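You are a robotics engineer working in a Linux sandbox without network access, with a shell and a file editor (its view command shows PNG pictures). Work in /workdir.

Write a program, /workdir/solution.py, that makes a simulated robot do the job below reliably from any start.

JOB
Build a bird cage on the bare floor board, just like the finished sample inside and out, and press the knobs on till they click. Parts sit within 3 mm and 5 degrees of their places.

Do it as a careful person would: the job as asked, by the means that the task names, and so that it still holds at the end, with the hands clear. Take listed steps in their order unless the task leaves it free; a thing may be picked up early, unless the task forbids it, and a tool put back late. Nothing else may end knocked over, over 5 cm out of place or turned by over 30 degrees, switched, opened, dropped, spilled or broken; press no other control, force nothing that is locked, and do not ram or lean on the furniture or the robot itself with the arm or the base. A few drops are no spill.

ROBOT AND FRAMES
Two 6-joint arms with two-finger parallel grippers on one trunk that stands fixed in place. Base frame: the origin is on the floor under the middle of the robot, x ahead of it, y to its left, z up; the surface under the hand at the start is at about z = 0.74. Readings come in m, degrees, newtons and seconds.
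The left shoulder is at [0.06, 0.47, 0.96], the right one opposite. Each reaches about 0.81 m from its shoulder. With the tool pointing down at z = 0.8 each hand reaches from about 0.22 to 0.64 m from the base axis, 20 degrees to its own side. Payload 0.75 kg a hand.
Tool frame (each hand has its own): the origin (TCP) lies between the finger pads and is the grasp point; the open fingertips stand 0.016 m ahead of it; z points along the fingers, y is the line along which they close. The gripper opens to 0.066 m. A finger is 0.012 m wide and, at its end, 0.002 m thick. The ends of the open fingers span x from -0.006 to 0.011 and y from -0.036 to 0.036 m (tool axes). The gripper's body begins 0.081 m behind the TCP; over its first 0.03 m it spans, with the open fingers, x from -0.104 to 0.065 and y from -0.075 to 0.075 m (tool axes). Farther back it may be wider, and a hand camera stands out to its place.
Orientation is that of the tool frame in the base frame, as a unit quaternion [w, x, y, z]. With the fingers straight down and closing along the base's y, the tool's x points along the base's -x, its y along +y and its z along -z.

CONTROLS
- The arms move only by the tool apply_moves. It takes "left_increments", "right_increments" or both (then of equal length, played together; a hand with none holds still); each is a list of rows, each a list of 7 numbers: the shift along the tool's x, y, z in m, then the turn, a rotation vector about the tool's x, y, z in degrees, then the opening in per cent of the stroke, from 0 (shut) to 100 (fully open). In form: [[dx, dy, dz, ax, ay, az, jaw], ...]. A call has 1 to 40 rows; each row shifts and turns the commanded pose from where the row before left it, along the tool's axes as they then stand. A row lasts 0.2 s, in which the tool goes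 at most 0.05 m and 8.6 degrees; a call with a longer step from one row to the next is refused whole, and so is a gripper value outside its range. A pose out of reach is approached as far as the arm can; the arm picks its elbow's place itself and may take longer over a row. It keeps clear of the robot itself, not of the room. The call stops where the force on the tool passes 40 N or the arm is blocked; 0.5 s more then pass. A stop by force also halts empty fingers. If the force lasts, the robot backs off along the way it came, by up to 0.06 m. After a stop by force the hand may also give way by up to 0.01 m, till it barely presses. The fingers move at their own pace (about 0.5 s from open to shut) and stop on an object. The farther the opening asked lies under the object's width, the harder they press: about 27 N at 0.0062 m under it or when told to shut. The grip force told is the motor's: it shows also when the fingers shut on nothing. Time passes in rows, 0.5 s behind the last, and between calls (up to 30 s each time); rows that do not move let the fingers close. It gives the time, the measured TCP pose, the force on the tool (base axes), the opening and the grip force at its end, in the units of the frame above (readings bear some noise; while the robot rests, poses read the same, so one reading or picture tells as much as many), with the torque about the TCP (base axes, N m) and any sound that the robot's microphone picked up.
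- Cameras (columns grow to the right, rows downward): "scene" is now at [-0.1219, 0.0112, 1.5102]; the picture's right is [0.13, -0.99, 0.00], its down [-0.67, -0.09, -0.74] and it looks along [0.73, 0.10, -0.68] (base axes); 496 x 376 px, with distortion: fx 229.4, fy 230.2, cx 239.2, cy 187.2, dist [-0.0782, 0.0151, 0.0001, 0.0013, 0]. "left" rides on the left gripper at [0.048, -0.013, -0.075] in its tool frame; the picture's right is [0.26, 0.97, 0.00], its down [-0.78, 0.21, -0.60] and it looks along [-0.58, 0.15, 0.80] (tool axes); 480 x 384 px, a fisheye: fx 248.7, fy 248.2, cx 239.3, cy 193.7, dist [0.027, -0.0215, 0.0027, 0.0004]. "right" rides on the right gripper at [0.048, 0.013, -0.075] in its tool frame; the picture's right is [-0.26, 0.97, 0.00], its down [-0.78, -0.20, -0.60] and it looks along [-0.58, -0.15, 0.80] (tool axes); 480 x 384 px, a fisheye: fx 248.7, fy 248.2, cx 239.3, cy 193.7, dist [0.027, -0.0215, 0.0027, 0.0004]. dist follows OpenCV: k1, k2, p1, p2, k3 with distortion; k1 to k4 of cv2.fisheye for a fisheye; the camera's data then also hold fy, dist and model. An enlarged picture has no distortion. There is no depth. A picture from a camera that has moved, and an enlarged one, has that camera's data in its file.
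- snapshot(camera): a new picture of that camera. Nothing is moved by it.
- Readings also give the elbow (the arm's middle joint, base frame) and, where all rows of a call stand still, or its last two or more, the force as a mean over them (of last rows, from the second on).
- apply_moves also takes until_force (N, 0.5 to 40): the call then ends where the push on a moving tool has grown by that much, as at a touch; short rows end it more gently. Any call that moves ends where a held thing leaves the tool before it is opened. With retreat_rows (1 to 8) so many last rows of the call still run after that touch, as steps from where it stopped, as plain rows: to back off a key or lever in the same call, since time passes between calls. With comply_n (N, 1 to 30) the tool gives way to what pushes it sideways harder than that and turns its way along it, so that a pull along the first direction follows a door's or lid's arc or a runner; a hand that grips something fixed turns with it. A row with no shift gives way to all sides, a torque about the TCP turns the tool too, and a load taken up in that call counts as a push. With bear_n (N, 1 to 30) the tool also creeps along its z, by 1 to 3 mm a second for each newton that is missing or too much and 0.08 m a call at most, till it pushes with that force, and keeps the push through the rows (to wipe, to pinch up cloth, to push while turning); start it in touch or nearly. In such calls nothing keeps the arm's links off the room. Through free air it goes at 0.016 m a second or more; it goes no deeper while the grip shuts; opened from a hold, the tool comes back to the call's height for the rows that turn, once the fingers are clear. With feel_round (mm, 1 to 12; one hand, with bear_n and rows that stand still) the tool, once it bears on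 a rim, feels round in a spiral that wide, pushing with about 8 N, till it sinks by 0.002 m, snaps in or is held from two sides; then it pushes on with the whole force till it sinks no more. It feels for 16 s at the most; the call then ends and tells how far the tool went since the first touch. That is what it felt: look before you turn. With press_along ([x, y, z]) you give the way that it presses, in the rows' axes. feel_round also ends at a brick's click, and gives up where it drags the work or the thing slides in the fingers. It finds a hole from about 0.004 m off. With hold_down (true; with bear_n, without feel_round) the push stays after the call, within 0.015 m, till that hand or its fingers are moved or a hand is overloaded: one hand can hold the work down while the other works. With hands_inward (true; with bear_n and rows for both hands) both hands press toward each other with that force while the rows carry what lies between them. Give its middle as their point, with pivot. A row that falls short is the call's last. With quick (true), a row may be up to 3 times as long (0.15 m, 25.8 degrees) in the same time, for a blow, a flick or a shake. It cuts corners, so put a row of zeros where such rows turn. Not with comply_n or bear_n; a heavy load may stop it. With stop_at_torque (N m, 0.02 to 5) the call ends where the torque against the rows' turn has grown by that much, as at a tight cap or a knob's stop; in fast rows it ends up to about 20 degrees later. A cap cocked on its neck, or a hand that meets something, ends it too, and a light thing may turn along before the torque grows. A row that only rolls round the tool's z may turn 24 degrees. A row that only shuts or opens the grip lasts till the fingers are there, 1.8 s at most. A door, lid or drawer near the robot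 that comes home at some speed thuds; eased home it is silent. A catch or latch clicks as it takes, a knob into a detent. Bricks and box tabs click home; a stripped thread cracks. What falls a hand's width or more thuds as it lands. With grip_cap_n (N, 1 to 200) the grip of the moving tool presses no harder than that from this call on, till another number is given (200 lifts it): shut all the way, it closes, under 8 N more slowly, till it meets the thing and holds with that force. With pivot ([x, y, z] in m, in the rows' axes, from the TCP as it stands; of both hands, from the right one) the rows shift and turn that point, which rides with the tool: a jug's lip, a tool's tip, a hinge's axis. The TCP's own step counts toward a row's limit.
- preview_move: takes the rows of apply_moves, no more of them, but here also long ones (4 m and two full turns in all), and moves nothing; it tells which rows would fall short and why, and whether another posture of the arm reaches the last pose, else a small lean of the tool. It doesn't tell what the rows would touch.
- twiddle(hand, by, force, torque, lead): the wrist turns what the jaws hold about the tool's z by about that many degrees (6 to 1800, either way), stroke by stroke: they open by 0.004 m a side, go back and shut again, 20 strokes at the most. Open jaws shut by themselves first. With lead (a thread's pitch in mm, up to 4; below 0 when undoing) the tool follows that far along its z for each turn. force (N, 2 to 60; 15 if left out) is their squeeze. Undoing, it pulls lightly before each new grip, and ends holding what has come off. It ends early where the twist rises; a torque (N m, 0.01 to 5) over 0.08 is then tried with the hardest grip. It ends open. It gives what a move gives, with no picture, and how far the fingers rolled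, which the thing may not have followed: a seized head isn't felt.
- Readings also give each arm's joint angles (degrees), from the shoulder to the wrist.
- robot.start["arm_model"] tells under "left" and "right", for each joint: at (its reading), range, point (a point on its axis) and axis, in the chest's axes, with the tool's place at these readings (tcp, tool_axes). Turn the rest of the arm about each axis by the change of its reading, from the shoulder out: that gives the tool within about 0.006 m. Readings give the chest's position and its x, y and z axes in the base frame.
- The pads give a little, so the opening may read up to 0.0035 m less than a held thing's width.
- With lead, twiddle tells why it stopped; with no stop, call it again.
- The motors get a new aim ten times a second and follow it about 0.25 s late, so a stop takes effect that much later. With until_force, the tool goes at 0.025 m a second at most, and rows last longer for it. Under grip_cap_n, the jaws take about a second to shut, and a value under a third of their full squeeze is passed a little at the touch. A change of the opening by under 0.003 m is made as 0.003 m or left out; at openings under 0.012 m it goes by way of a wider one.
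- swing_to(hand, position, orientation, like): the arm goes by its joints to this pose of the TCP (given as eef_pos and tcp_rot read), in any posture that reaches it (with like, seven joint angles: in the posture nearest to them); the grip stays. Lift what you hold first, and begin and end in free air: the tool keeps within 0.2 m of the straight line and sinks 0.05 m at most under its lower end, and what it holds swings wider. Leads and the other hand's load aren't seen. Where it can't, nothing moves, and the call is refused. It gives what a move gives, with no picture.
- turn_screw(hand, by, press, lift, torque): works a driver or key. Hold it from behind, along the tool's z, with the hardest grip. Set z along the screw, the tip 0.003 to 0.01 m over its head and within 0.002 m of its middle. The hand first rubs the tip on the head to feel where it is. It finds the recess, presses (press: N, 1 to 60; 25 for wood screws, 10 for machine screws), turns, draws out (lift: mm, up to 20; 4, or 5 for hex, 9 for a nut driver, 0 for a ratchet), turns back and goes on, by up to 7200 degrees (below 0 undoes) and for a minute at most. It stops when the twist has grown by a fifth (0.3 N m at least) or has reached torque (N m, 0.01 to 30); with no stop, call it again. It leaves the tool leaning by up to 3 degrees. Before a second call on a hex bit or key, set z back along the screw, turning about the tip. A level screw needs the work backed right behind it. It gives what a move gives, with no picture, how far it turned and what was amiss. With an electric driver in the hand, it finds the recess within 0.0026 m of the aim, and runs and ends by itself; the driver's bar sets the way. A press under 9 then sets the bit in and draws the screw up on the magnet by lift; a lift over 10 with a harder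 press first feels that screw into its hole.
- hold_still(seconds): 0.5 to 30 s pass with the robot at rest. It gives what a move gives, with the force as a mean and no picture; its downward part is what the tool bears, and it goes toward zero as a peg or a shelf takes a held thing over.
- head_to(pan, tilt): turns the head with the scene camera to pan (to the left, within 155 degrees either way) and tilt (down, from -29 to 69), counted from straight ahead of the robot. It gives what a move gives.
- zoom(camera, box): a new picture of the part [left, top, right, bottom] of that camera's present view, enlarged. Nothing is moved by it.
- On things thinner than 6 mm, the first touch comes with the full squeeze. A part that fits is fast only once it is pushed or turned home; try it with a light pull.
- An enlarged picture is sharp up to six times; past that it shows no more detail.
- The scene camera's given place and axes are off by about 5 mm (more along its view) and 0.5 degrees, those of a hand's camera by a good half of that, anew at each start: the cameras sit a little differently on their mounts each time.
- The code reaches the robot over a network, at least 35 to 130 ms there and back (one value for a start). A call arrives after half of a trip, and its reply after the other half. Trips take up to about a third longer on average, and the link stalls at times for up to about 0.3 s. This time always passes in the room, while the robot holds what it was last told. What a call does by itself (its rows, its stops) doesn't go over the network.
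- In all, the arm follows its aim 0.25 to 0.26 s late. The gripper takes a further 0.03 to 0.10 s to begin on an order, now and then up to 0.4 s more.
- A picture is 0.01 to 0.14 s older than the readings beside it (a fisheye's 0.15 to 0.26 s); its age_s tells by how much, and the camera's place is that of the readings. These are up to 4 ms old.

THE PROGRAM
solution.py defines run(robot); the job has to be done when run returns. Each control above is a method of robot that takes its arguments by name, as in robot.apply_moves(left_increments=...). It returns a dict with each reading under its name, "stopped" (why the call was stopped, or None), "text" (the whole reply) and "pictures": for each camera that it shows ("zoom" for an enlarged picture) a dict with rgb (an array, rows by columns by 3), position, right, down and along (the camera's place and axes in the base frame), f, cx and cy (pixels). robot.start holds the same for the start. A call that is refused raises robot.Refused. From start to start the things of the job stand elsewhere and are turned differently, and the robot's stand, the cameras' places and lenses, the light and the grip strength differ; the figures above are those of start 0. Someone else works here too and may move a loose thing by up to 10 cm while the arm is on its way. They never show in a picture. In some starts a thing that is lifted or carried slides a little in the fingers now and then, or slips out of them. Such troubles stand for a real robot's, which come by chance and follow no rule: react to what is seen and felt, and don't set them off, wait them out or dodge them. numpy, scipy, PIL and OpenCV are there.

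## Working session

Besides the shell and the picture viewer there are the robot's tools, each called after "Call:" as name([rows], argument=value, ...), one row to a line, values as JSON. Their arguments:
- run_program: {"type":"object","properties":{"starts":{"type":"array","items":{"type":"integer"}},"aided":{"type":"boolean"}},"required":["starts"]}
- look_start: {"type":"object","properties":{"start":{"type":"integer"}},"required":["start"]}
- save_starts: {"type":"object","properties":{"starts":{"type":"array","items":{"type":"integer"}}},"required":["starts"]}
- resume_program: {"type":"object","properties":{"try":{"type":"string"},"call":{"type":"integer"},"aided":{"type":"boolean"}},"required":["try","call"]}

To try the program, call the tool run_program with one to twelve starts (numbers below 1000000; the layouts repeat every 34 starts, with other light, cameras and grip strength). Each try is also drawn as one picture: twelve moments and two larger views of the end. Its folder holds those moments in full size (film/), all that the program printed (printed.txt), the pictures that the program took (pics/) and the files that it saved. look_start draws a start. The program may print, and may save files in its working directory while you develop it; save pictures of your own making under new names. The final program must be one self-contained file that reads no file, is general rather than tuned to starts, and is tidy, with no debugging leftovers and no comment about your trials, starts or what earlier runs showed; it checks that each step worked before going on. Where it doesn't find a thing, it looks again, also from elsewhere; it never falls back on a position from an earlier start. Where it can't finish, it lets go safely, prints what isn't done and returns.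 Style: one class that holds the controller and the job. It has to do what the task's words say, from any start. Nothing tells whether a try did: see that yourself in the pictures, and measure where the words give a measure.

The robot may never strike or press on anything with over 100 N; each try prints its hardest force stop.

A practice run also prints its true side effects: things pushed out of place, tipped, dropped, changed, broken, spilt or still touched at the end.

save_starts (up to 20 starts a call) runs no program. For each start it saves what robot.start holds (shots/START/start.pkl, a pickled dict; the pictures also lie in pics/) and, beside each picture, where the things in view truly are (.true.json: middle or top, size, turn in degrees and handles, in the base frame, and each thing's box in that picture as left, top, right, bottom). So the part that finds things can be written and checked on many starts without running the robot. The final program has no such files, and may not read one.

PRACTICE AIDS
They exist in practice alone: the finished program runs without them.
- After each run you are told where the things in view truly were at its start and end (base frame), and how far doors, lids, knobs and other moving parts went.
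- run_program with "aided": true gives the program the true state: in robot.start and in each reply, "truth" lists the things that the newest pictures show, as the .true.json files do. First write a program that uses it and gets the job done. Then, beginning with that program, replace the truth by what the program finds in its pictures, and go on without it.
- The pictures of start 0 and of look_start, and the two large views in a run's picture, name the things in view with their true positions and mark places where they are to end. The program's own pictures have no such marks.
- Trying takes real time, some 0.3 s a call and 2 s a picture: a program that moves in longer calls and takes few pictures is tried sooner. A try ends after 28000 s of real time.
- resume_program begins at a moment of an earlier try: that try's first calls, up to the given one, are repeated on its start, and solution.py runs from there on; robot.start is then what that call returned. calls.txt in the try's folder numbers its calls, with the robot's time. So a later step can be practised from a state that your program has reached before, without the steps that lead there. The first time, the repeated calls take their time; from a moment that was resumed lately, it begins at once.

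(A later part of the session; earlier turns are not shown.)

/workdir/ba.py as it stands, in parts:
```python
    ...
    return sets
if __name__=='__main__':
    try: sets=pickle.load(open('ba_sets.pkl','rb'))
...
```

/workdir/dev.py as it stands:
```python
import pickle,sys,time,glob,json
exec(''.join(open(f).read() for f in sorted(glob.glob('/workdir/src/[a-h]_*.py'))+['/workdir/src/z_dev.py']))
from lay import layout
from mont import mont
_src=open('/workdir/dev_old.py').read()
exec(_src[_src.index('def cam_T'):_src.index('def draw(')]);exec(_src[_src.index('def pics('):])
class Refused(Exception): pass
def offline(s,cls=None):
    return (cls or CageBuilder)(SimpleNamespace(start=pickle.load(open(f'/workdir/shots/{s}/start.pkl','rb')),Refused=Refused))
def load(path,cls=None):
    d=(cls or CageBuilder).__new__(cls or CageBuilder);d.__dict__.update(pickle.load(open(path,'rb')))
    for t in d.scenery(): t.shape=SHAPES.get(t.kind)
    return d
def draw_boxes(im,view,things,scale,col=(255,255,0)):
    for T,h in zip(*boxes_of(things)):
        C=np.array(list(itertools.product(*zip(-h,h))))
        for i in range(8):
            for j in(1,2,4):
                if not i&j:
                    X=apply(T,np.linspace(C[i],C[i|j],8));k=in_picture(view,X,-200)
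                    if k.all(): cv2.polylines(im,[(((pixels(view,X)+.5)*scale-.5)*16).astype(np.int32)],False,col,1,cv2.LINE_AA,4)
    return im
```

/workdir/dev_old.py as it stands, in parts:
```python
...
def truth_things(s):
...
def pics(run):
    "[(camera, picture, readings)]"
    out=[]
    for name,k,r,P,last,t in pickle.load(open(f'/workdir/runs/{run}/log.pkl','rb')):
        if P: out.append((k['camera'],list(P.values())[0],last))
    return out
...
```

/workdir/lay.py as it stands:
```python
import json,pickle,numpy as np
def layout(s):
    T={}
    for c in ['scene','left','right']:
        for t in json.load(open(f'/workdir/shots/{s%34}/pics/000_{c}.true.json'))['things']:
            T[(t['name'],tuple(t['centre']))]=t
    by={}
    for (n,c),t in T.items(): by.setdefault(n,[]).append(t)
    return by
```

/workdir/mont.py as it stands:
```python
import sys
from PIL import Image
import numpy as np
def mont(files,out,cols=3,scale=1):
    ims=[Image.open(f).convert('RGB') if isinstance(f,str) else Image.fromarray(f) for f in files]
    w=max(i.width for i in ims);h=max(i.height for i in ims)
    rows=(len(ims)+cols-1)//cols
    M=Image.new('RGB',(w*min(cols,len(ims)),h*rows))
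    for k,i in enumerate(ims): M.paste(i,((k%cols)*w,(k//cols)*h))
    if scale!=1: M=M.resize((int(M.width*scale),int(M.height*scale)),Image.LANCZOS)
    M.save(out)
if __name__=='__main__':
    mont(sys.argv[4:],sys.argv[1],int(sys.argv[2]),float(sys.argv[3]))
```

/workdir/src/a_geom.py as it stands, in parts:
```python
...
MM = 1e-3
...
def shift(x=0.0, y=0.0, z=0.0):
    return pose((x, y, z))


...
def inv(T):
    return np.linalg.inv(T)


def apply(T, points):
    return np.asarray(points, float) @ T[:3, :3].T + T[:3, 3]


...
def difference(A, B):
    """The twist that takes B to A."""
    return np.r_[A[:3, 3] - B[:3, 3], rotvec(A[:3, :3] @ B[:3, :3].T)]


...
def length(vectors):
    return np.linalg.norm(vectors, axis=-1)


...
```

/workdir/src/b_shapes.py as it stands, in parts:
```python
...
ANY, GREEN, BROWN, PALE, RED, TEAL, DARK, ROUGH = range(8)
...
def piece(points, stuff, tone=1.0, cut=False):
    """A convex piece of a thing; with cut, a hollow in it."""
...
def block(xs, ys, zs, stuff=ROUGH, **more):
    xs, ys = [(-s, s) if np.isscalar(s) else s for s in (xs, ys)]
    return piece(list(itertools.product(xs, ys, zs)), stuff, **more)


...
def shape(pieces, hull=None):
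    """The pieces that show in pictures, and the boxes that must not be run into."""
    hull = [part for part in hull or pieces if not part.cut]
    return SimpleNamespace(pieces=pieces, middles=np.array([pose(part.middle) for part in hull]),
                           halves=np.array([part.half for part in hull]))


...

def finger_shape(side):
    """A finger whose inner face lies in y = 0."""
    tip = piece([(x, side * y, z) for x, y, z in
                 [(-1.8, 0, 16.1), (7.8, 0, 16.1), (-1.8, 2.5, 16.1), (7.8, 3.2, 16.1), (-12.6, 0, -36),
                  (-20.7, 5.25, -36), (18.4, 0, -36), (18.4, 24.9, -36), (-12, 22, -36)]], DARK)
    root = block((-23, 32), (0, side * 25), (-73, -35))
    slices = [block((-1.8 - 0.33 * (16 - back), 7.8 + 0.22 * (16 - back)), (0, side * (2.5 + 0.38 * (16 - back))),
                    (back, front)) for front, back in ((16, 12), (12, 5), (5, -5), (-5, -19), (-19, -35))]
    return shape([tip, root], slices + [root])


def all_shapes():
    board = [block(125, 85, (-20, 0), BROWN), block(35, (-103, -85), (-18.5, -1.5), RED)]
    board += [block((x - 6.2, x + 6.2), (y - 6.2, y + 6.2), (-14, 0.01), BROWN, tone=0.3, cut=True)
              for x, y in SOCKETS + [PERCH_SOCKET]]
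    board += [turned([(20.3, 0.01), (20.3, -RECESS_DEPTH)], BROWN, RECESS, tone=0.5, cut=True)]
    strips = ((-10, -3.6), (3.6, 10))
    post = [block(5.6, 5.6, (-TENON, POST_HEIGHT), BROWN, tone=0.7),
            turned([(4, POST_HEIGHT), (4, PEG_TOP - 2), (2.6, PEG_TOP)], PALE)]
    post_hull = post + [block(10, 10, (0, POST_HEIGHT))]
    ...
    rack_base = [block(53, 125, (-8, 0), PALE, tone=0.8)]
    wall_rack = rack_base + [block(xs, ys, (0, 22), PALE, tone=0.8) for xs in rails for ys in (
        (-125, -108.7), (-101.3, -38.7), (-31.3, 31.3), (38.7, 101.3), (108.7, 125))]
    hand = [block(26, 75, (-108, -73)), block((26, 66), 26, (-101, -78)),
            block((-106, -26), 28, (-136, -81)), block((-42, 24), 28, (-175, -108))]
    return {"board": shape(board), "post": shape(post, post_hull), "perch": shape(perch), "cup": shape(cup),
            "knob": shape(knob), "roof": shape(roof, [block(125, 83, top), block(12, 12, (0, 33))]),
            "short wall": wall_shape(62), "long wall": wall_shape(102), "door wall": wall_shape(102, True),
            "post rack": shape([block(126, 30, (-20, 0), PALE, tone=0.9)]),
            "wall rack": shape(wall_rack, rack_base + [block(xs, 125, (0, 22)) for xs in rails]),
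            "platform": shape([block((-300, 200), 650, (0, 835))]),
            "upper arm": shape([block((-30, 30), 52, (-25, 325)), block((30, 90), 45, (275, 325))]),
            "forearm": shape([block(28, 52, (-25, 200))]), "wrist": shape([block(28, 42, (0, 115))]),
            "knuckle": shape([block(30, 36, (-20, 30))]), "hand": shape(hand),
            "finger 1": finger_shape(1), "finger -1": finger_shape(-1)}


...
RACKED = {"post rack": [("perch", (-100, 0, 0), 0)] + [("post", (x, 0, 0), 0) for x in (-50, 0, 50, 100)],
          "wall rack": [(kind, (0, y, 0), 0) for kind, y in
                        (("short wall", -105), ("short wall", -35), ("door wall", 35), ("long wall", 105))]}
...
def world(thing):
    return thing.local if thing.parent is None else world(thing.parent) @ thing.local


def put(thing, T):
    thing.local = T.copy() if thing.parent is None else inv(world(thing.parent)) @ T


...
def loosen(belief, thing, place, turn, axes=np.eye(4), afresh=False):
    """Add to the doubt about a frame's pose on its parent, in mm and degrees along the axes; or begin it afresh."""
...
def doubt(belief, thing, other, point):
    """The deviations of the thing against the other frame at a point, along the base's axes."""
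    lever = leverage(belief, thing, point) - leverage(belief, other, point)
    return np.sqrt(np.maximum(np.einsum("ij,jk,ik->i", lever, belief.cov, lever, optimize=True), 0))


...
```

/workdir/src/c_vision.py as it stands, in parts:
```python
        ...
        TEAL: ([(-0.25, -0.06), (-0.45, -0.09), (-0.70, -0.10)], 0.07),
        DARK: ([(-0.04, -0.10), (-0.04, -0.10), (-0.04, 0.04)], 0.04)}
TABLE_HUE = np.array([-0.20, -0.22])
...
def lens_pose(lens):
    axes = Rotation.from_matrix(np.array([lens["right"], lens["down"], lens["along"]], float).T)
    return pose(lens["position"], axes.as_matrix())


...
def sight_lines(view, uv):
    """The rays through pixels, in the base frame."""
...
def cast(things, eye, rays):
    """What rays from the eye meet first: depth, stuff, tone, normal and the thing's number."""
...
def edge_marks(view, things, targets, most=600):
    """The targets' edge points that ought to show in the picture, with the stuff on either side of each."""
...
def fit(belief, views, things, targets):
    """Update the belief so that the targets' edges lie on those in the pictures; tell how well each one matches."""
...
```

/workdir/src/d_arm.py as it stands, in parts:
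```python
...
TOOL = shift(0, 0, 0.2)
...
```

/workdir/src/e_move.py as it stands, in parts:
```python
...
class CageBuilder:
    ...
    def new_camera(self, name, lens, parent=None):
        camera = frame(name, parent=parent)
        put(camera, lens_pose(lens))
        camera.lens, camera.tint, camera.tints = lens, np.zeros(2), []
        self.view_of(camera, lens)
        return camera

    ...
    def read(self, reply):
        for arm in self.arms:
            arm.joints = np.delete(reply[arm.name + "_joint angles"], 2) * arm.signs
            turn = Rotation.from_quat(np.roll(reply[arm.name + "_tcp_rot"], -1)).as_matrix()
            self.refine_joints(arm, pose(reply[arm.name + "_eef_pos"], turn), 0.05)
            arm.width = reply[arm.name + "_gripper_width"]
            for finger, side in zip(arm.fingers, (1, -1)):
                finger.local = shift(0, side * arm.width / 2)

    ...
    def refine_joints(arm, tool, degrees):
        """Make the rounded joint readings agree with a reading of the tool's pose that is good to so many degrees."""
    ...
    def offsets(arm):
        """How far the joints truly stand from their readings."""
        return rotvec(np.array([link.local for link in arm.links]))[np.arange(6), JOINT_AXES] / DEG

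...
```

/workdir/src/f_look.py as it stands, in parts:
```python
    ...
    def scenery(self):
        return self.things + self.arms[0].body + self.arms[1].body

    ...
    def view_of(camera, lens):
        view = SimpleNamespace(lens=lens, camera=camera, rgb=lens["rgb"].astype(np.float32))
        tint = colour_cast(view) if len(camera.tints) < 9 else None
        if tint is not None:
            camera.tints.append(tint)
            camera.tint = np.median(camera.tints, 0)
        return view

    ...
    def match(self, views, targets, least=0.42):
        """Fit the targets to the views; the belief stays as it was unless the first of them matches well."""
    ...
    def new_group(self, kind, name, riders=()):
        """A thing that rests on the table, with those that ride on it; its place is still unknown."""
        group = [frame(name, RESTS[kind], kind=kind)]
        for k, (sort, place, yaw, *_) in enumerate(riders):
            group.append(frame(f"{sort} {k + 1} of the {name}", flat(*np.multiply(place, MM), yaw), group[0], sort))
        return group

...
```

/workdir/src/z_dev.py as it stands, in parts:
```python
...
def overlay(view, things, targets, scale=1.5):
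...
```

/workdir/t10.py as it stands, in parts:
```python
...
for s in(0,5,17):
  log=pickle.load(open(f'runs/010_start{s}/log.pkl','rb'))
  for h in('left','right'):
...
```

View /workdir/m.png

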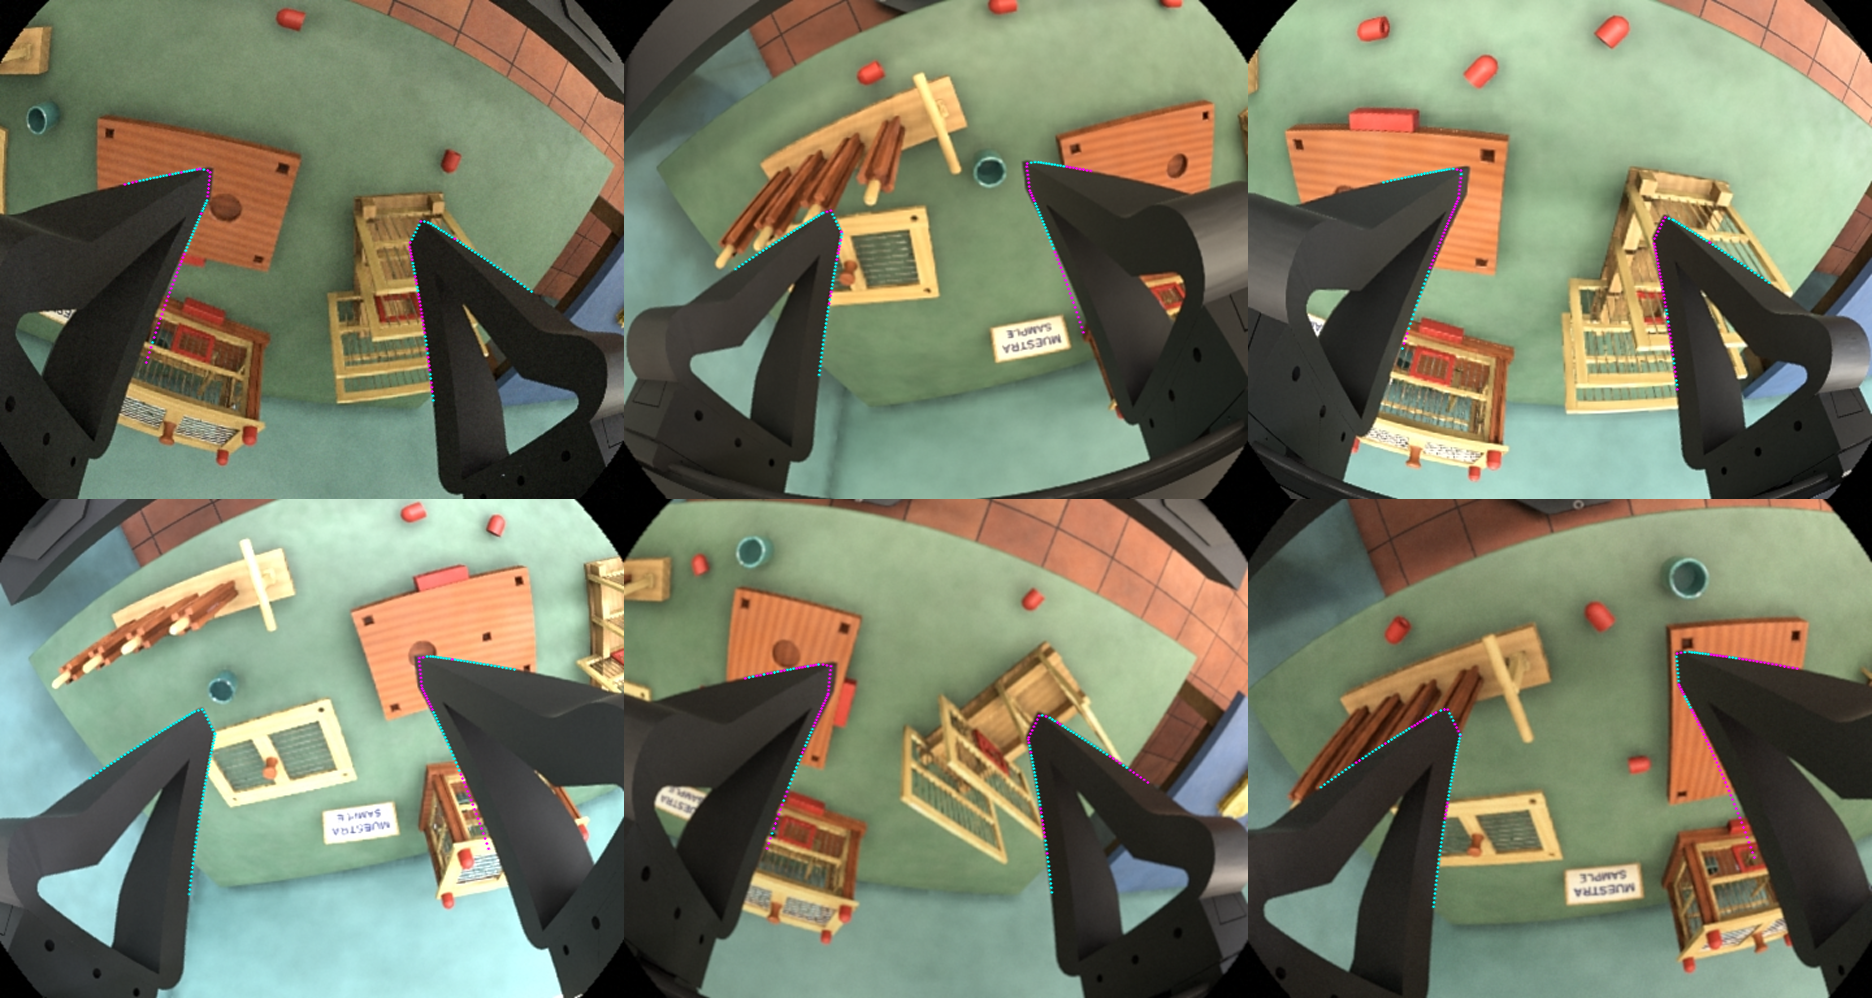

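```bash
cd /workdir && python3 - <<'E'
from dev import *
M=pickle.load(open('mounts.pkl','rb'))
ims=[]
for s in (0,5,17):
    d=offline(s)
    for a in d.arms:
        v=d.view_of(a.camera,d.robot.start['pictures'][a.name])
        a.camera.local=M[s,a.name].copy(); loosen(d.belief,a.camera,1,.1,afresh=True)
        im=overlay(v,d.scenery(),a.fingers,3)
        r=fit(d.belief,[v],d.scenery(),a.fingers)
        print(s,a.name,np.array(list(r.match.values())),M[s,a.name][:3,3]/MM,a.camera.local[:3,3]/MM,a.width, v.lens['f'],v.lens['cx'],v.lens['cy'])
        ims.append(im[330:750,250:1200])
mont(ims,'m.png',2,1)
E
```

```text
0 left [0.66 0.29] [ 48.45 -13.94 -71.12] [ 48.26 -13.7  -69.41] 0.0659 248.7 239.3 193.7
0 right [0.41 0.74] [ 49.93  15.21 -79.68] [ 49.63  15.19 -78.86] 0.0659 248.7 239.3 193.7
5 left [0.42 0.37] [ 50.91 -16.13 -77.18] [ 50.7  -15.52 -76.76] 0.066 248.7 239.3 193.7
5 right [0.47 0.97] [ 44.96  11.83 -70.43] [ 44.55  11.7  -69.53] 0.066 248.7 239.3 193.7
17 left [0.62 0.46] [ 48.59 -13.13 -74.54] [ 48.35 -12.79 -73.01] 0.066 248.7 239.3 193.7
17 right [0.31 0.72] [ 41.78   9.92 -63.71] [ 42.01   9.63 -63.61] 0.066 248.7 239.3 193.7
```

View /workdir/m.png

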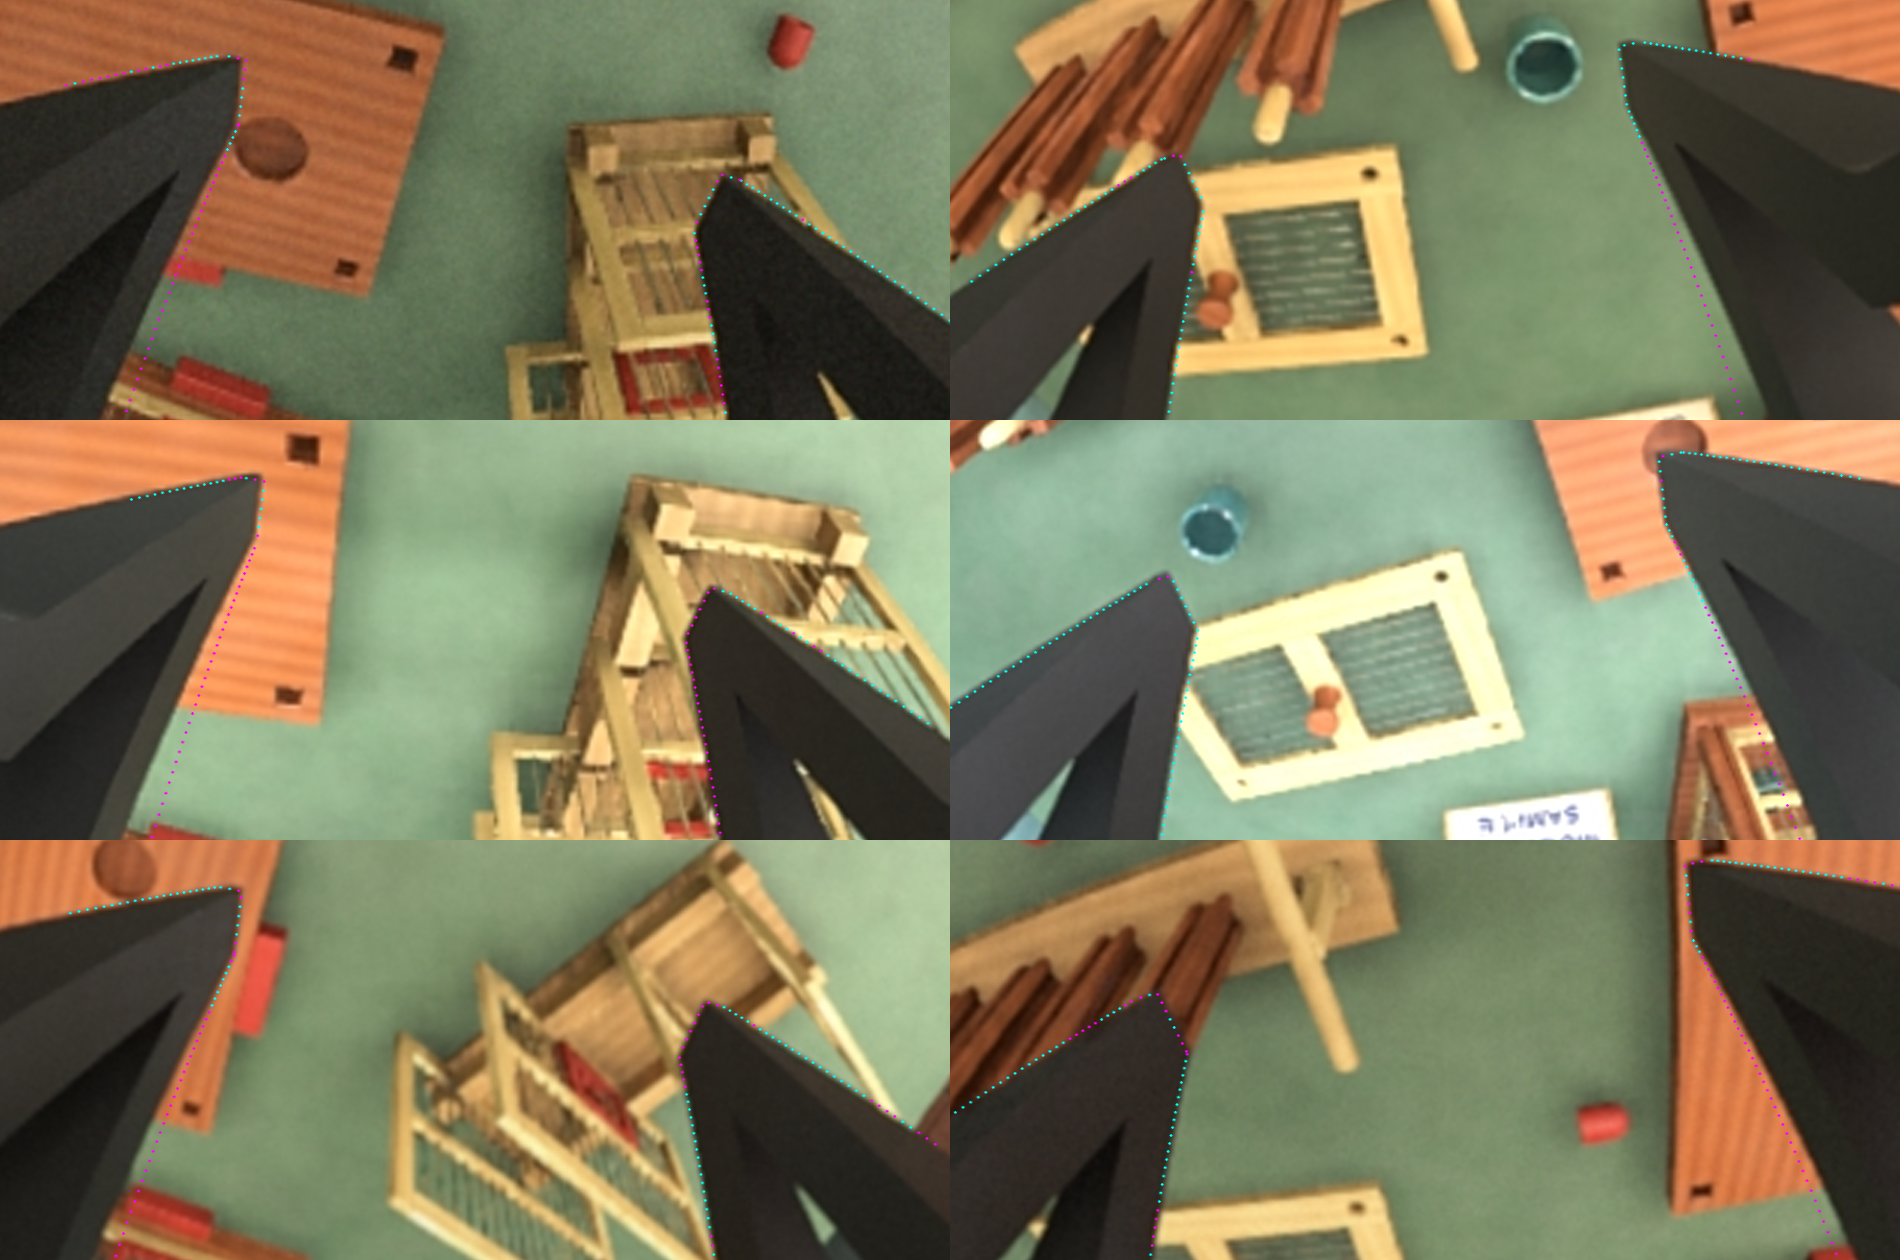

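```bash
cd /workdir && cat > t_fing.py <<'E'
from dev import *
from scipy.optimize import least_squares
M=pickle.load(open('mounts.pkl','rb'))
data=[]
for s in (0,5,17):
    P=pics(f'010_start{s}');d=offline(s)
    for a in d.arms:
        L=[p for c,p,r in P if c==a.name and p.get('model')=='fisheye' and r[a.name+'_gripper_width']>.065]
        med=np.mean([p['rgb'][...,1].astype(np.float32) for p in L],0)
        v=d.view_of(a.camera,L[0]);a.camera.local=M[s,a.name].copy()
        for f,side in zip(a.fingers,(1,-1)):
            f.shape=SimpleNamespace(pieces=f.shape.pieces[:1])
            m=edge_marks(v,[f],[f]);o=np.arange(-12,12.01,.25)
            pr=cv2.remap(med,(m.uv[:,None]+o[:,None]*m.normal[:,None]).astype(np.float32),None,cv2.INTER_CUBIC)
            g=np.abs(ndimage.gaussian_filter1d(pr,3,axis=1,order=1));k=g.argmax(1);ok=(k>3)&(k<len(o)-4)
            z=apply(inv(world(f)),m.points)[:,2];ok&=z>-.022
            uv=(m.uv+o[k][:,None]*m.normal)[ok];rays=sight_lines(v,uv)@world(a.camera)[:3,:3]
            data.append((s,a.name,side,a.width,rays[:,:2]/rays[:,2:]))
keys=list(M)
def verts(p): return np.array([(p[0],0,16.1),(p[1],0,16.1),(p[0],p[2],16.1),(p[1],p[3],16.1),(p[4],p[5],-36),(p[6],p[7],-36),(18.4,0,-36),(p[8],p[9],-36),(-12,22,-36),(p[10],0,-36)])
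p0=np.array([-1.8,7.8,2.5,3.2,-14,2,-20,5,18.4,24.9,-8])
def res(x):
    out=[(x[:11]-p0)/6,x[11:]/.4]
    for s,h,side,w,pts in data:
        V=verts(x[:11])*(1,side,1)*MM+(0,side*w/2,0);T=M[s,h].copy();k=keys.index((s,h));T[:3,3]+=x[11+3*k:14+3*k]*MM
        c=apply(inv(T),V);H=ConvexHull(c[:,:2]/c[:,2:])
        out.append((pts@H.equations[:,:2].T+H.equations[:,2]).max(1)*249/(1+(pts**2).sum(1))**.75)
    return np.concatenate(out)
r=least_squares(res,np.r_[p0,np.zeros(18)],loss='soft_l1',f_scale=.4,diff_step=None,x_scale=1)
print(verts(r.x),r.x[11:].reshape(-1,3));e=res(r.x)[29:];print(np.median(abs(e)),np.percentile(abs(e),90))
E
python3 t_fing.py
```

```text
[[ -1.71   0.    16.1 ]
 [  8.14   0.    16.1 ]
 [ -1.71   2.5   16.1 ]
 [  8.14   2.01  16.1 ]
 [-13.71   3.03 -36.  ]
 [-20.4    5.15 -36.  ]
 [ 18.4    0.   -36.  ]
 [ 18.27  25.5  -36.  ]
 [-12.    22.   -36.  ]
 [ -4.12   0.   -36.  ]] [[ 0.01  0.15  0.96]
 [-0.18 -0.01  0.46]
 [-0.08  0.58 -0.2 ]
 [-0.13  0.27 -0.24]
 [ 0.2  -0.   -0.13]
 [ 0.37 -0.19 -0.46]]
0.11089078158318419 0.27388962985649173
```

```bash
cd /workdir && python3 - <<'E'
s=open('src/b_shapes.py').read()
a=s.index('def finger_shape');b=s.index('def all_shapes')
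s=s[:a]+'''def finger_shape(side):
    """A finger whose pad lies in y = 0."""
    waist = [(-20.4, 5.15, -36), (-4.1, 0, -36), (18.4, 0, -36), (18.3, 25.5, -36), (-12, 22, -36)]
    tip = [(-1.7, 0, 16.1), (8.1, 0, 16.1), (-1.7, 2.5, 16.1), (8.1, 2, 16.1)]
    root = [(x, y, z) for x, z in ((-22, -73), (29, -73), (29, -52)) for y in (6, 28)]
    pieces = [piece(np.multiply(waist + end, (1, side, 1)), stuff) for end, stuff in ((tip, DARK), (root, ROUGH))]
    slices = [block((-1.7 - 0.34 * (16 - back), 8.1 + 0.2 * (16 - back)), (0, side * (2.3 + 0.44 * (16 - back))),
                    (back, front)) for front, back in ((16, 12), (12, 5), (5, -5), (-5, -19), (-19, -35))]
    return shape(pieces, slices + [block((-23, 32), (0, side * 28), (-73, -35))])


'''+s[b:]
open('src/b_shapes.py','w').write(s)
E
ls runs/012_start0/pics | sed -n 20,50p | tr '\n' ' '; python3 - <<'E'
from dev import *
M=pickle.load(open('mounts.pkl','rb'))
from PIL import Image
d=offline(0);ims=[]
fs=sorted(glob.glob('runs/012_start0/pics/*left.png'))[1:3]+sorted(glob.glob('runs/012_start0/pics/*right.png'))[1:2]
for f,w,a in zip(fs,(.02,.066,.02),(d.arms[0],d.arms[0],d.arms[1])):
    a.camera.local=M[0,a.name].copy()
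    for g,s in zip(a.fingers,(1,-1)): g.local=shift(0,s*w/2)
    im=np.array(Image.open(f))[...,:3];v=d.view_of(a.camera,dict(a.camera.lens,rgb=im))
    R,C=np.indices(im.shape[:2]);o=cast(a.body,world(a.camera)[:3,3],sight_lines(v,np.c_[C.ravel(),R.ravel()])).owner.reshape(R.shape)
    im=im.copy();im[(o!=np.roll(o,1,0))|(o!=np.roll(o,1,1))]=(255,255,0);ims.append(im)
mont(ims,'m.png',3,1.2)
for s in range(34):
    d=offline(s);out=[]
    for a in d.arms:
        v=d.view_of(a.camera,d.robot.start['pictures'][a.name])
        r=fit(d.belief,[v],d.scenery(),a.fingers);out+=[*r.match.values(),r.strain]
        if (s,a.name) in M: print('   ',(M[s,a.name]-a.camera.local)[:3,3]/MM)
    print(s,np.array(out),end=' | ' if s%3<2 else '\n')
E
```

```text
010_zoom.png 011_zoom.json 011_zoom.png 012_zoom.json 012_zoom.png 013_zoom.json 013_zoom.png 016_left.json 016_left.png 018_left.json 018_left.png 021_left.json 021_left.png 024_left.json 024_left.png 026_left.json 026_left.png 030_left.json 030_left.png 034_right.json 034_right.png 036_right.json 036_right.png 039_right.json 039_right.png 042_right.json 042_right.png 045_right.json 045_right.png 048_right.json 048_right.png     [ 0.06  0.09 -1.41]
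    [ 0.27 -0.08 -0.77]
0 [0.65 0.93 1.   0.73 0.85 1.38] | 1 [0.23 0.74 0.62 0.23 0.85 0.7 ] | 2 [0.51 0.65 0.88 0.64 0.93 1.03]
3 [0.61 0.33 1.59 0.57 0.65 1.24] | 4 [0.55 0.92 1.18 0.54 0.78 1.25] |     [ 0.28 -0.64 -0.26]
    [ 0.08 -0.19 -0.07]
5 [0.46 0.7  1.21 0.96 0.97 1.06]
6 [0.17 0.85 1.66 0.64 0.76 1.29] | 7 [0.15 0.59 0.61 0.42 0.88 0.54] | 8 [0.56 0.74 1.72 0.92 0.88 1.9 ]
9 [0.54 0.86 0.78 0.38 0.59 0.91] | 10 [0.66 0.95 0.91 0.71 0.73 0.93] | 11 [0.52 0.83 1.15 0.43 0.77 0.43]
12 [0.48 0.85 0.59 0.48 0.9  0.71] | 13 [0.56 0.54 1.21 0.29 0.57 1.51] | 14 [0.81 0.82 1.29 0.79 0.86 1.15]
15 [0.32 0.39 0.96 0.31 0.72 0.88] | 16 [0.59 0.92 1.72 0.91 0.9  1.74] |     [-0.1  -0.07 -0.55]
    [-0.35  0.19  0.31]
17 [0.56 0.76 0.39 0.4  0.77 2.5 ]
18 [0.29 0.82 1.05 0.59 0.87 1.11] | 19 [0.52 0.33 0.94 0.6  0.74 0.94] | 20 [0.37 0.85 1.08 0.6  0.76 1.59]
21 [0.65 0.7  1.43 0.82 0.88 1.06] | 22 [0.8  0.88 1.66 0.83 0.83 0.53] | 23 [0.57 0.8  1.89 0.55 0.66 1.34]
24 [0.55 0.85 0.9  0.63 0.82 1.5 ] | 25 [0.7  0.85 1.31 0.68 0.79 1.08] | 26 [0.69 0.7  1.17 0.73 0.77 1.51]
27 [0.54 0.73 0.79 0.58 0.86 1.11] | 28 [0.37 0.7  2.03 0.75 0.66 1.56] | 29 [0.33 0.7  1.16 0.57 0.85 0.7 ]
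30 [0.4  0.61 0.91 0.65 0.74 1.18] | 31 [0.33 0.29 0.52 0.53 0.76 1.01] | 32 [0.67 0.64 0.91 0.37 0.7  0.85]
33 [0.6  0.96 0.66 0.88 0.96 1.49] | 
```

View /workdir/m.png

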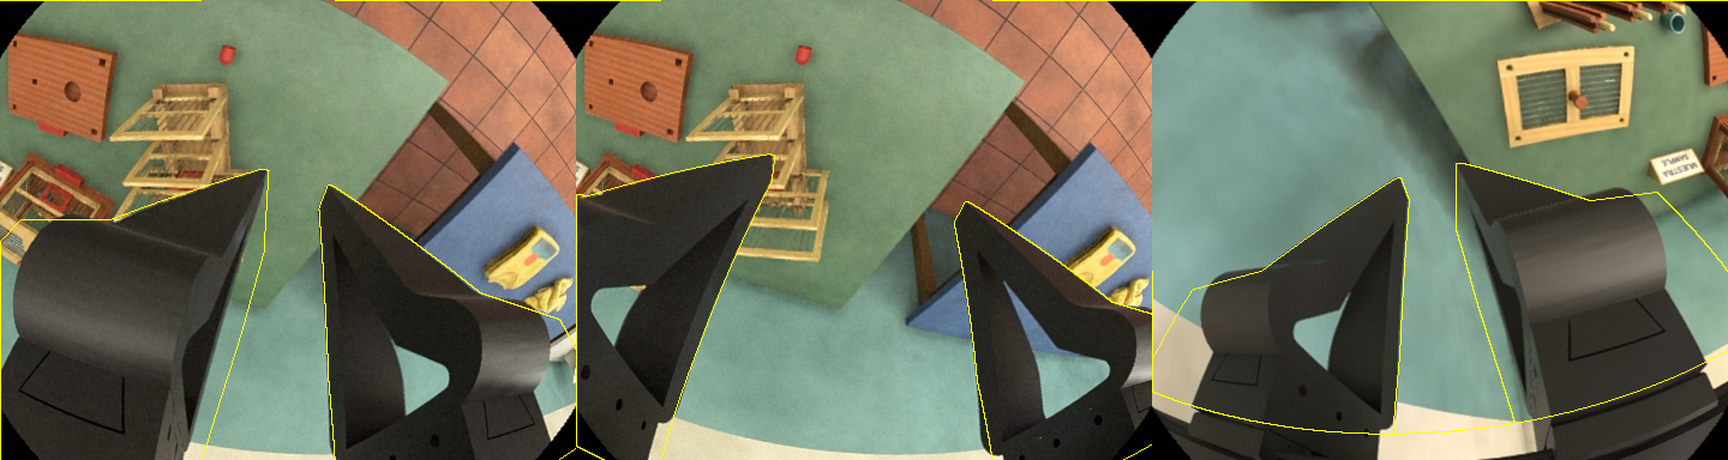

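```bash
cd /workdir && sed -i 's/^def verts(p):.*/def verts(p): return np.array([(p[0],0,16.1),(p[1],0,16.1),(p[0],p[2],16.1),(p[1],p[3],16.1),(p[6],p[7],-36),(18.4,5,-36),(p[8],p[9],-36),(-12,22,-36)])/' t_fing.py && python3 t_fing.py && python3 - <<'E'
s=open('/workdir/src/b_shapes.py').read()
s=s.replace("(-20.4, 5.15, -36), (-4.1, 0, -36), (18.4, 0, -36), (18.3, 25.5, -36)","(-20.4, 5.15, -36), (18.4, 5, -36), (18.3, 25.5, -36)").replace("for y in (6, 28)]","for y in (8, 28)]")
open('/workdir/src/b_shapes.py','w').write(s)
s=open('/workdir/src/c_vision.py').read()
s=s.replace("(-0.04, 0.04)], 0.04)}","(-0.04, 0.04)], 0.09)}")
open('/workdir/src/c_vision.py','w').write(s)
E
python3 - <<'E'
from dev import *
M=pickle.load(open('mounts.pkl','rb'))
for s in range(34):
    d=offline(s);out=[]
    for a in d.arms:
        v=d.view_of(a.camera,d.robot.start['pictures'][a.name])
        r=fit(d.belief,[v],d.scenery(),a.fingers);out+=[*r.match.values(),r.strain]
        if (s,a.name) in M: print('   ',(M[s,a.name]-a.camera.local)[:3,3]/MM,doubt(d.belief,a.camera,a.tool,world(a.camera)[:3,3])[:3]/MM,end='')
    print(s,np.array(out),end=' | ' if s%3<2 else '\n')
E
```

```text
[[ -1.73   0.    16.1 ]
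 [  8.16   0.    16.1 ]
 [ -1.73   2.5   16.1 ]
 [  8.16   1.95  16.1 ]
 [-20.24   5.05 -36.  ]
 [ 18.4    5.   -36.  ]
 [ 18.2   25.75 -36.  ]
 [-12.    22.   -36.  ]] [[-0.    0.16  1.03]
 [-0.12  0.04  0.32]
 [-0.08  0.57 -0.15]
 [-0.14  0.26 -0.17]
 [ 0.21  0.   -0.13]
 [ 0.37 -0.19 -0.42]]
0.10686948442040732 0.29742325093612915
    [ 0.09  0.07 -1.47] [0.14 0.32 0.22]    [ 0.24  0.04 -0.96] [0.17 0.35 0.25]0 [0.97 0.95 1.01 0.95 0.96 1.42] | 1 [0.93 0.96 0.68 0.95 0.97 0.67] | 2 [0.97 0.97 0.97 0.97 0.97 1.04]
3 [0.94 0.92 1.82 0.95 0.97 1.53] | 4 [0.94 0.94 1.2  0.96 0.97 1.35] |     [ 0.31 -0.37 -0.22] [0.18 0.35 0.28]    [ 0.06 -0.12 -0.13] [0.12 0.28 0.19]5 [0.95 0.97 1.39 0.96 0.97 1.11]
6 [0.96 0.95 0.98 0.97 0.97 1.34] | 7 [0.87 0.94 1.03 0.95 0.97 0.55] | 8 [0.93 0.94 1.86 0.95 0.97 2.05]
9 [0.96 0.96 1.03 0.97 0.92 1.04] | 10 [0.95 0.94 1.09 0.97 0.94 1.21] | 11 [0.95 0.97 1.29 0.97 0.95 0.45]
12 [0.96 0.97 0.66 0.96 0.97 0.8 ] | 13 [0.96 0.97 1.31 0.96 0.93 1.22] | 14 [0.97 0.96 1.46 0.97 0.95 1.23]
15 [0.96 0.94 0.96 0.94 0.95 0.98] | 16 [0.96 0.96 1.76 0.96 0.95 1.74] |     [-0.06  0.04 -0.48] [0.15 0.33 0.23]    [-0.34  0.22  0.14] [0.12 0.26 0.19]17 [0.95 0.94 0.72 0.97 0.93 2.56]
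18 [0.93 0.97 0.95 0.96 0.97 1.21] | 19 [0.96 0.95 1.19 0.95 0.96 0.94] | 20 [0.93 0.95 1.15 0.95 0.96 1.6 ]
21 [0.94 0.94 1.53 0.97 0.97 1.1 ] | 22 [0.96 0.95 1.69 0.97 0.97 0.57] | 23 [0.95 0.95 1.76 0.95 0.97 1.41]
24 [0.97 0.96 0.98 0.94 0.97 1.54] | 25 [0.97 0.96 1.76 0.97 0.96 1.17] | 26 [0.94 0.97 1.23 0.97 0.93 1.59]
27 [0.95 0.96 0.84 0.95 0.97 1.16] | 28 [0.92 0.96 1.32 0.96 0.97 1.62] | 29 [0.97 0.96 1.17 0.97 0.96 0.85]
30 [0.93 0.94 1.05 0.97 0.95 1.24] | 31 [0.96 0.95 0.93 0.97 0.96 1.13] | 32 [0.97 0.96 0.98 0.95 0.94 0.88]
33 [0.97 0.96 0.73 0.95 0.96 1.5 ] | 
```

```bash
cd /workdir && cat > t_cons.py <<'E'
from dev import *
import dev
def test(s,verbose=False,order=None):
    P=pics(f'010_start{s}');d=offline(s);T=truth_things(s);rng=np.random.default_rng(1)
    for a in d.arms:
        fit(d.belief,[d.view_of(a.camera,d.robot.start['pictures'][a.name])],d.scenery(),a.fingers);loosen(d.belief,a.camera,(.15,.15,.6),0,world(a.tool))
    d.head=d.new_camera('scene',P[0][1]);loosen(d.belief,d.head,(5,5,8),.5,world(d.head))
    G=[d.new_group('board','board'),d.new_group('post rack','post rack',RACKED['post rack']),d.new_group('wall rack','wall rack',RACKED['wall rack']),d.new_group('roof','roof')]
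    for g in G:
        put(g[0],world(T[g[0].name]));loosen(d.belief,g[0],(10,10,0),(0,0,2));d.things+=g
    targets=[t for g in G for t in g];S=[];Mt=[];mv=[]
    idx=list(range(1,5))+[i for i in range(5,len(P)) if P[i][0]!='scene' and P[i][1].get('model') and P[i][2][P[i][0]+'_gripper_width']>.06]
    for i in idx:
        c,p,r=P[i];d.read(r)
        cam=d.head if c=='scene' else d.arms[c=='right'].camera
        if c!='scene':
            a=d.arms[c=='right'];d.refine_joints(a,lens_pose(p)@inv(a.bracket),.02);a.tool.local=TOOL.copy();loosen(d.belief,a.tool,.3,.06,afresh=True)
        v=d.view_of(cam,p);spot=world(cam)@[0,0,.3,1];b=inv(world(cam))@spot
        R=fit(d.belief,[v],d.scenery(),targets);mv.append(length((world(cam)@b-spot)[:3])/MM);S.append(R.strain);Mt.append(R.overall)
        if verbose: print(i,c,round(R.overall,2),round(R.strain,1),round(mv[-1],1))
    print(s,'strain',np.round(S,1),'\n  match',np.round(np.mean(Mt),3),np.round(np.min(Mt),2),'moved',np.round(mv[4:],1))
    print('  err',*[np.round(np.r_[difference(world(g[0]),world(T[g[0].name]))[:2]/MM],1) for g in G],*[d.offsets(a) for a in d.arms])
if __name__=='__main__':
    for s in (0,5,17): test(s)
E
python3 t_cons.py
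```

```text
0 strain [1.5 2.7 1.4 0.9 2.9 2.9 2.5 2.1 3.9 2.7 2.4 1.6 2.  1.5 1.5 1.8 2.2 1.3 1.4 1.9 1.9 1.  1.9 1.7 1.8 1.8 2.  2.  2.5 2.9 2.5 1.9 2.2 1.3 0.8 1.5 1.6 0.9 2.3 1.2 1.9 1.9 1.9 0.7 1.5 1.2 2.1 1.6 1.2
 1.2] 
  match 0.747 0.42 moved [18.5  2.3  1.5  1.2  1.3  1.6  0.9  0.2  0.5  0.3  0.3  0.6  0.8  0.4  0.3  0.5  0.4  0.3  0.4  0.4  0.2  0.5 19.9  0.1  2.1  0.6  1.7  0.7  0.9  0.3  0.3  0.3  0.4  0.2  0.5  0.2  0.6  0.6  0.4
  0.1  0.3  0.3  0.9  0.5  0.3  0.2]
  err [-1.6  5.9] [1.7 5.2] [-2.4  6.8] [-0.5  5.4] [ 0.03 -0.2  -0.23  1.06  1.48 -3.55] [ 0.37  0.68  0.07 -0.41 -2.42  5.47]
5 strain [1.9 2.3 1.8 1.2 2.6 1.3 1.  2.5 1.5 0.6 1.9 1.1 1.4 0.5 0.8 0.8 2.5 0.9 1.6 0.7 2.3 1.4 4.9 0.9 2.5 0.8 3.4 4.8 5.5 4.5 4.8 1.9 3.3 1.7 2.4 1.5 2.2 3.2 1.8 2.4 2.9 1.5 1.9 1.6 1.3 1.1 1.7 1.4 2.5
 1.4] 
  match 0.748 0.61 moved [ 8.6  0.9  0.9  0.6  0.6  0.2  0.7  0.5  0.6  0.1  0.1  0.2  0.3  0.3  0.5  0.2  0.7  0.5  1.   0.2  1.   0.3 17.1  9.5  2.9  2.3  3.   0.5  1.4  0.3  1.2  0.2  0.7  1.1  0.6  0.8  1.1  0.7  0.5
  0.5  0.3  0.2  0.6  0.4  1.2  0.6]
  err [3.3 2.8] [2.  3.7] [3.3 3.9] [3.8 3.3] [-0.84  0.56 -0.96  3.48 -0.79  0.87] [ 0.4   0.45  0.32 -1.77 -0.87  5.58]
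17 strain [1.  1.3 1.9 0.9 1.7 1.2 1.7 1.6 1.4 1.4 1.2 1.1 1.2 0.6 0.9 0.5 1.  1.1 1.1 0.6 1.2 0.9 0.8 0.4 0.5 1.4 1.3 1.4 1.4 1.7 0.9 2.2 1.2 0.9 0.8 2.3 1.  1.8 1.4 0.7 1.4 1.  0.7 1.1 1.1 1.  1.3 0.7 1.6
 0.6] 
  match 0.747 0.61 moved [18.   0.5  0.6  0.7  0.9  0.9  0.5  0.3  0.5  0.2  0.3  0.2  0.3  0.4  0.5  0.2  0.4  0.3  0.3  0.1  0.1  0.4  4.2  1.   2.4  0.4  0.3  1.   0.4  0.2  0.3  1.3  0.2  0.6  0.6  0.1  0.4  0.3  0.1
  0.4  0.4  0.3  0.5  0.2  0.8  0.2]
  err [-1.5  2.4] [-0.1  1.4] [-2.   2.8] [0.5 2.7] [-0.36  0.49  0.38  1.97  0.76 -2.54] [ 0.46  0.   -0.2  -1.32 -0.91  1.41]
```

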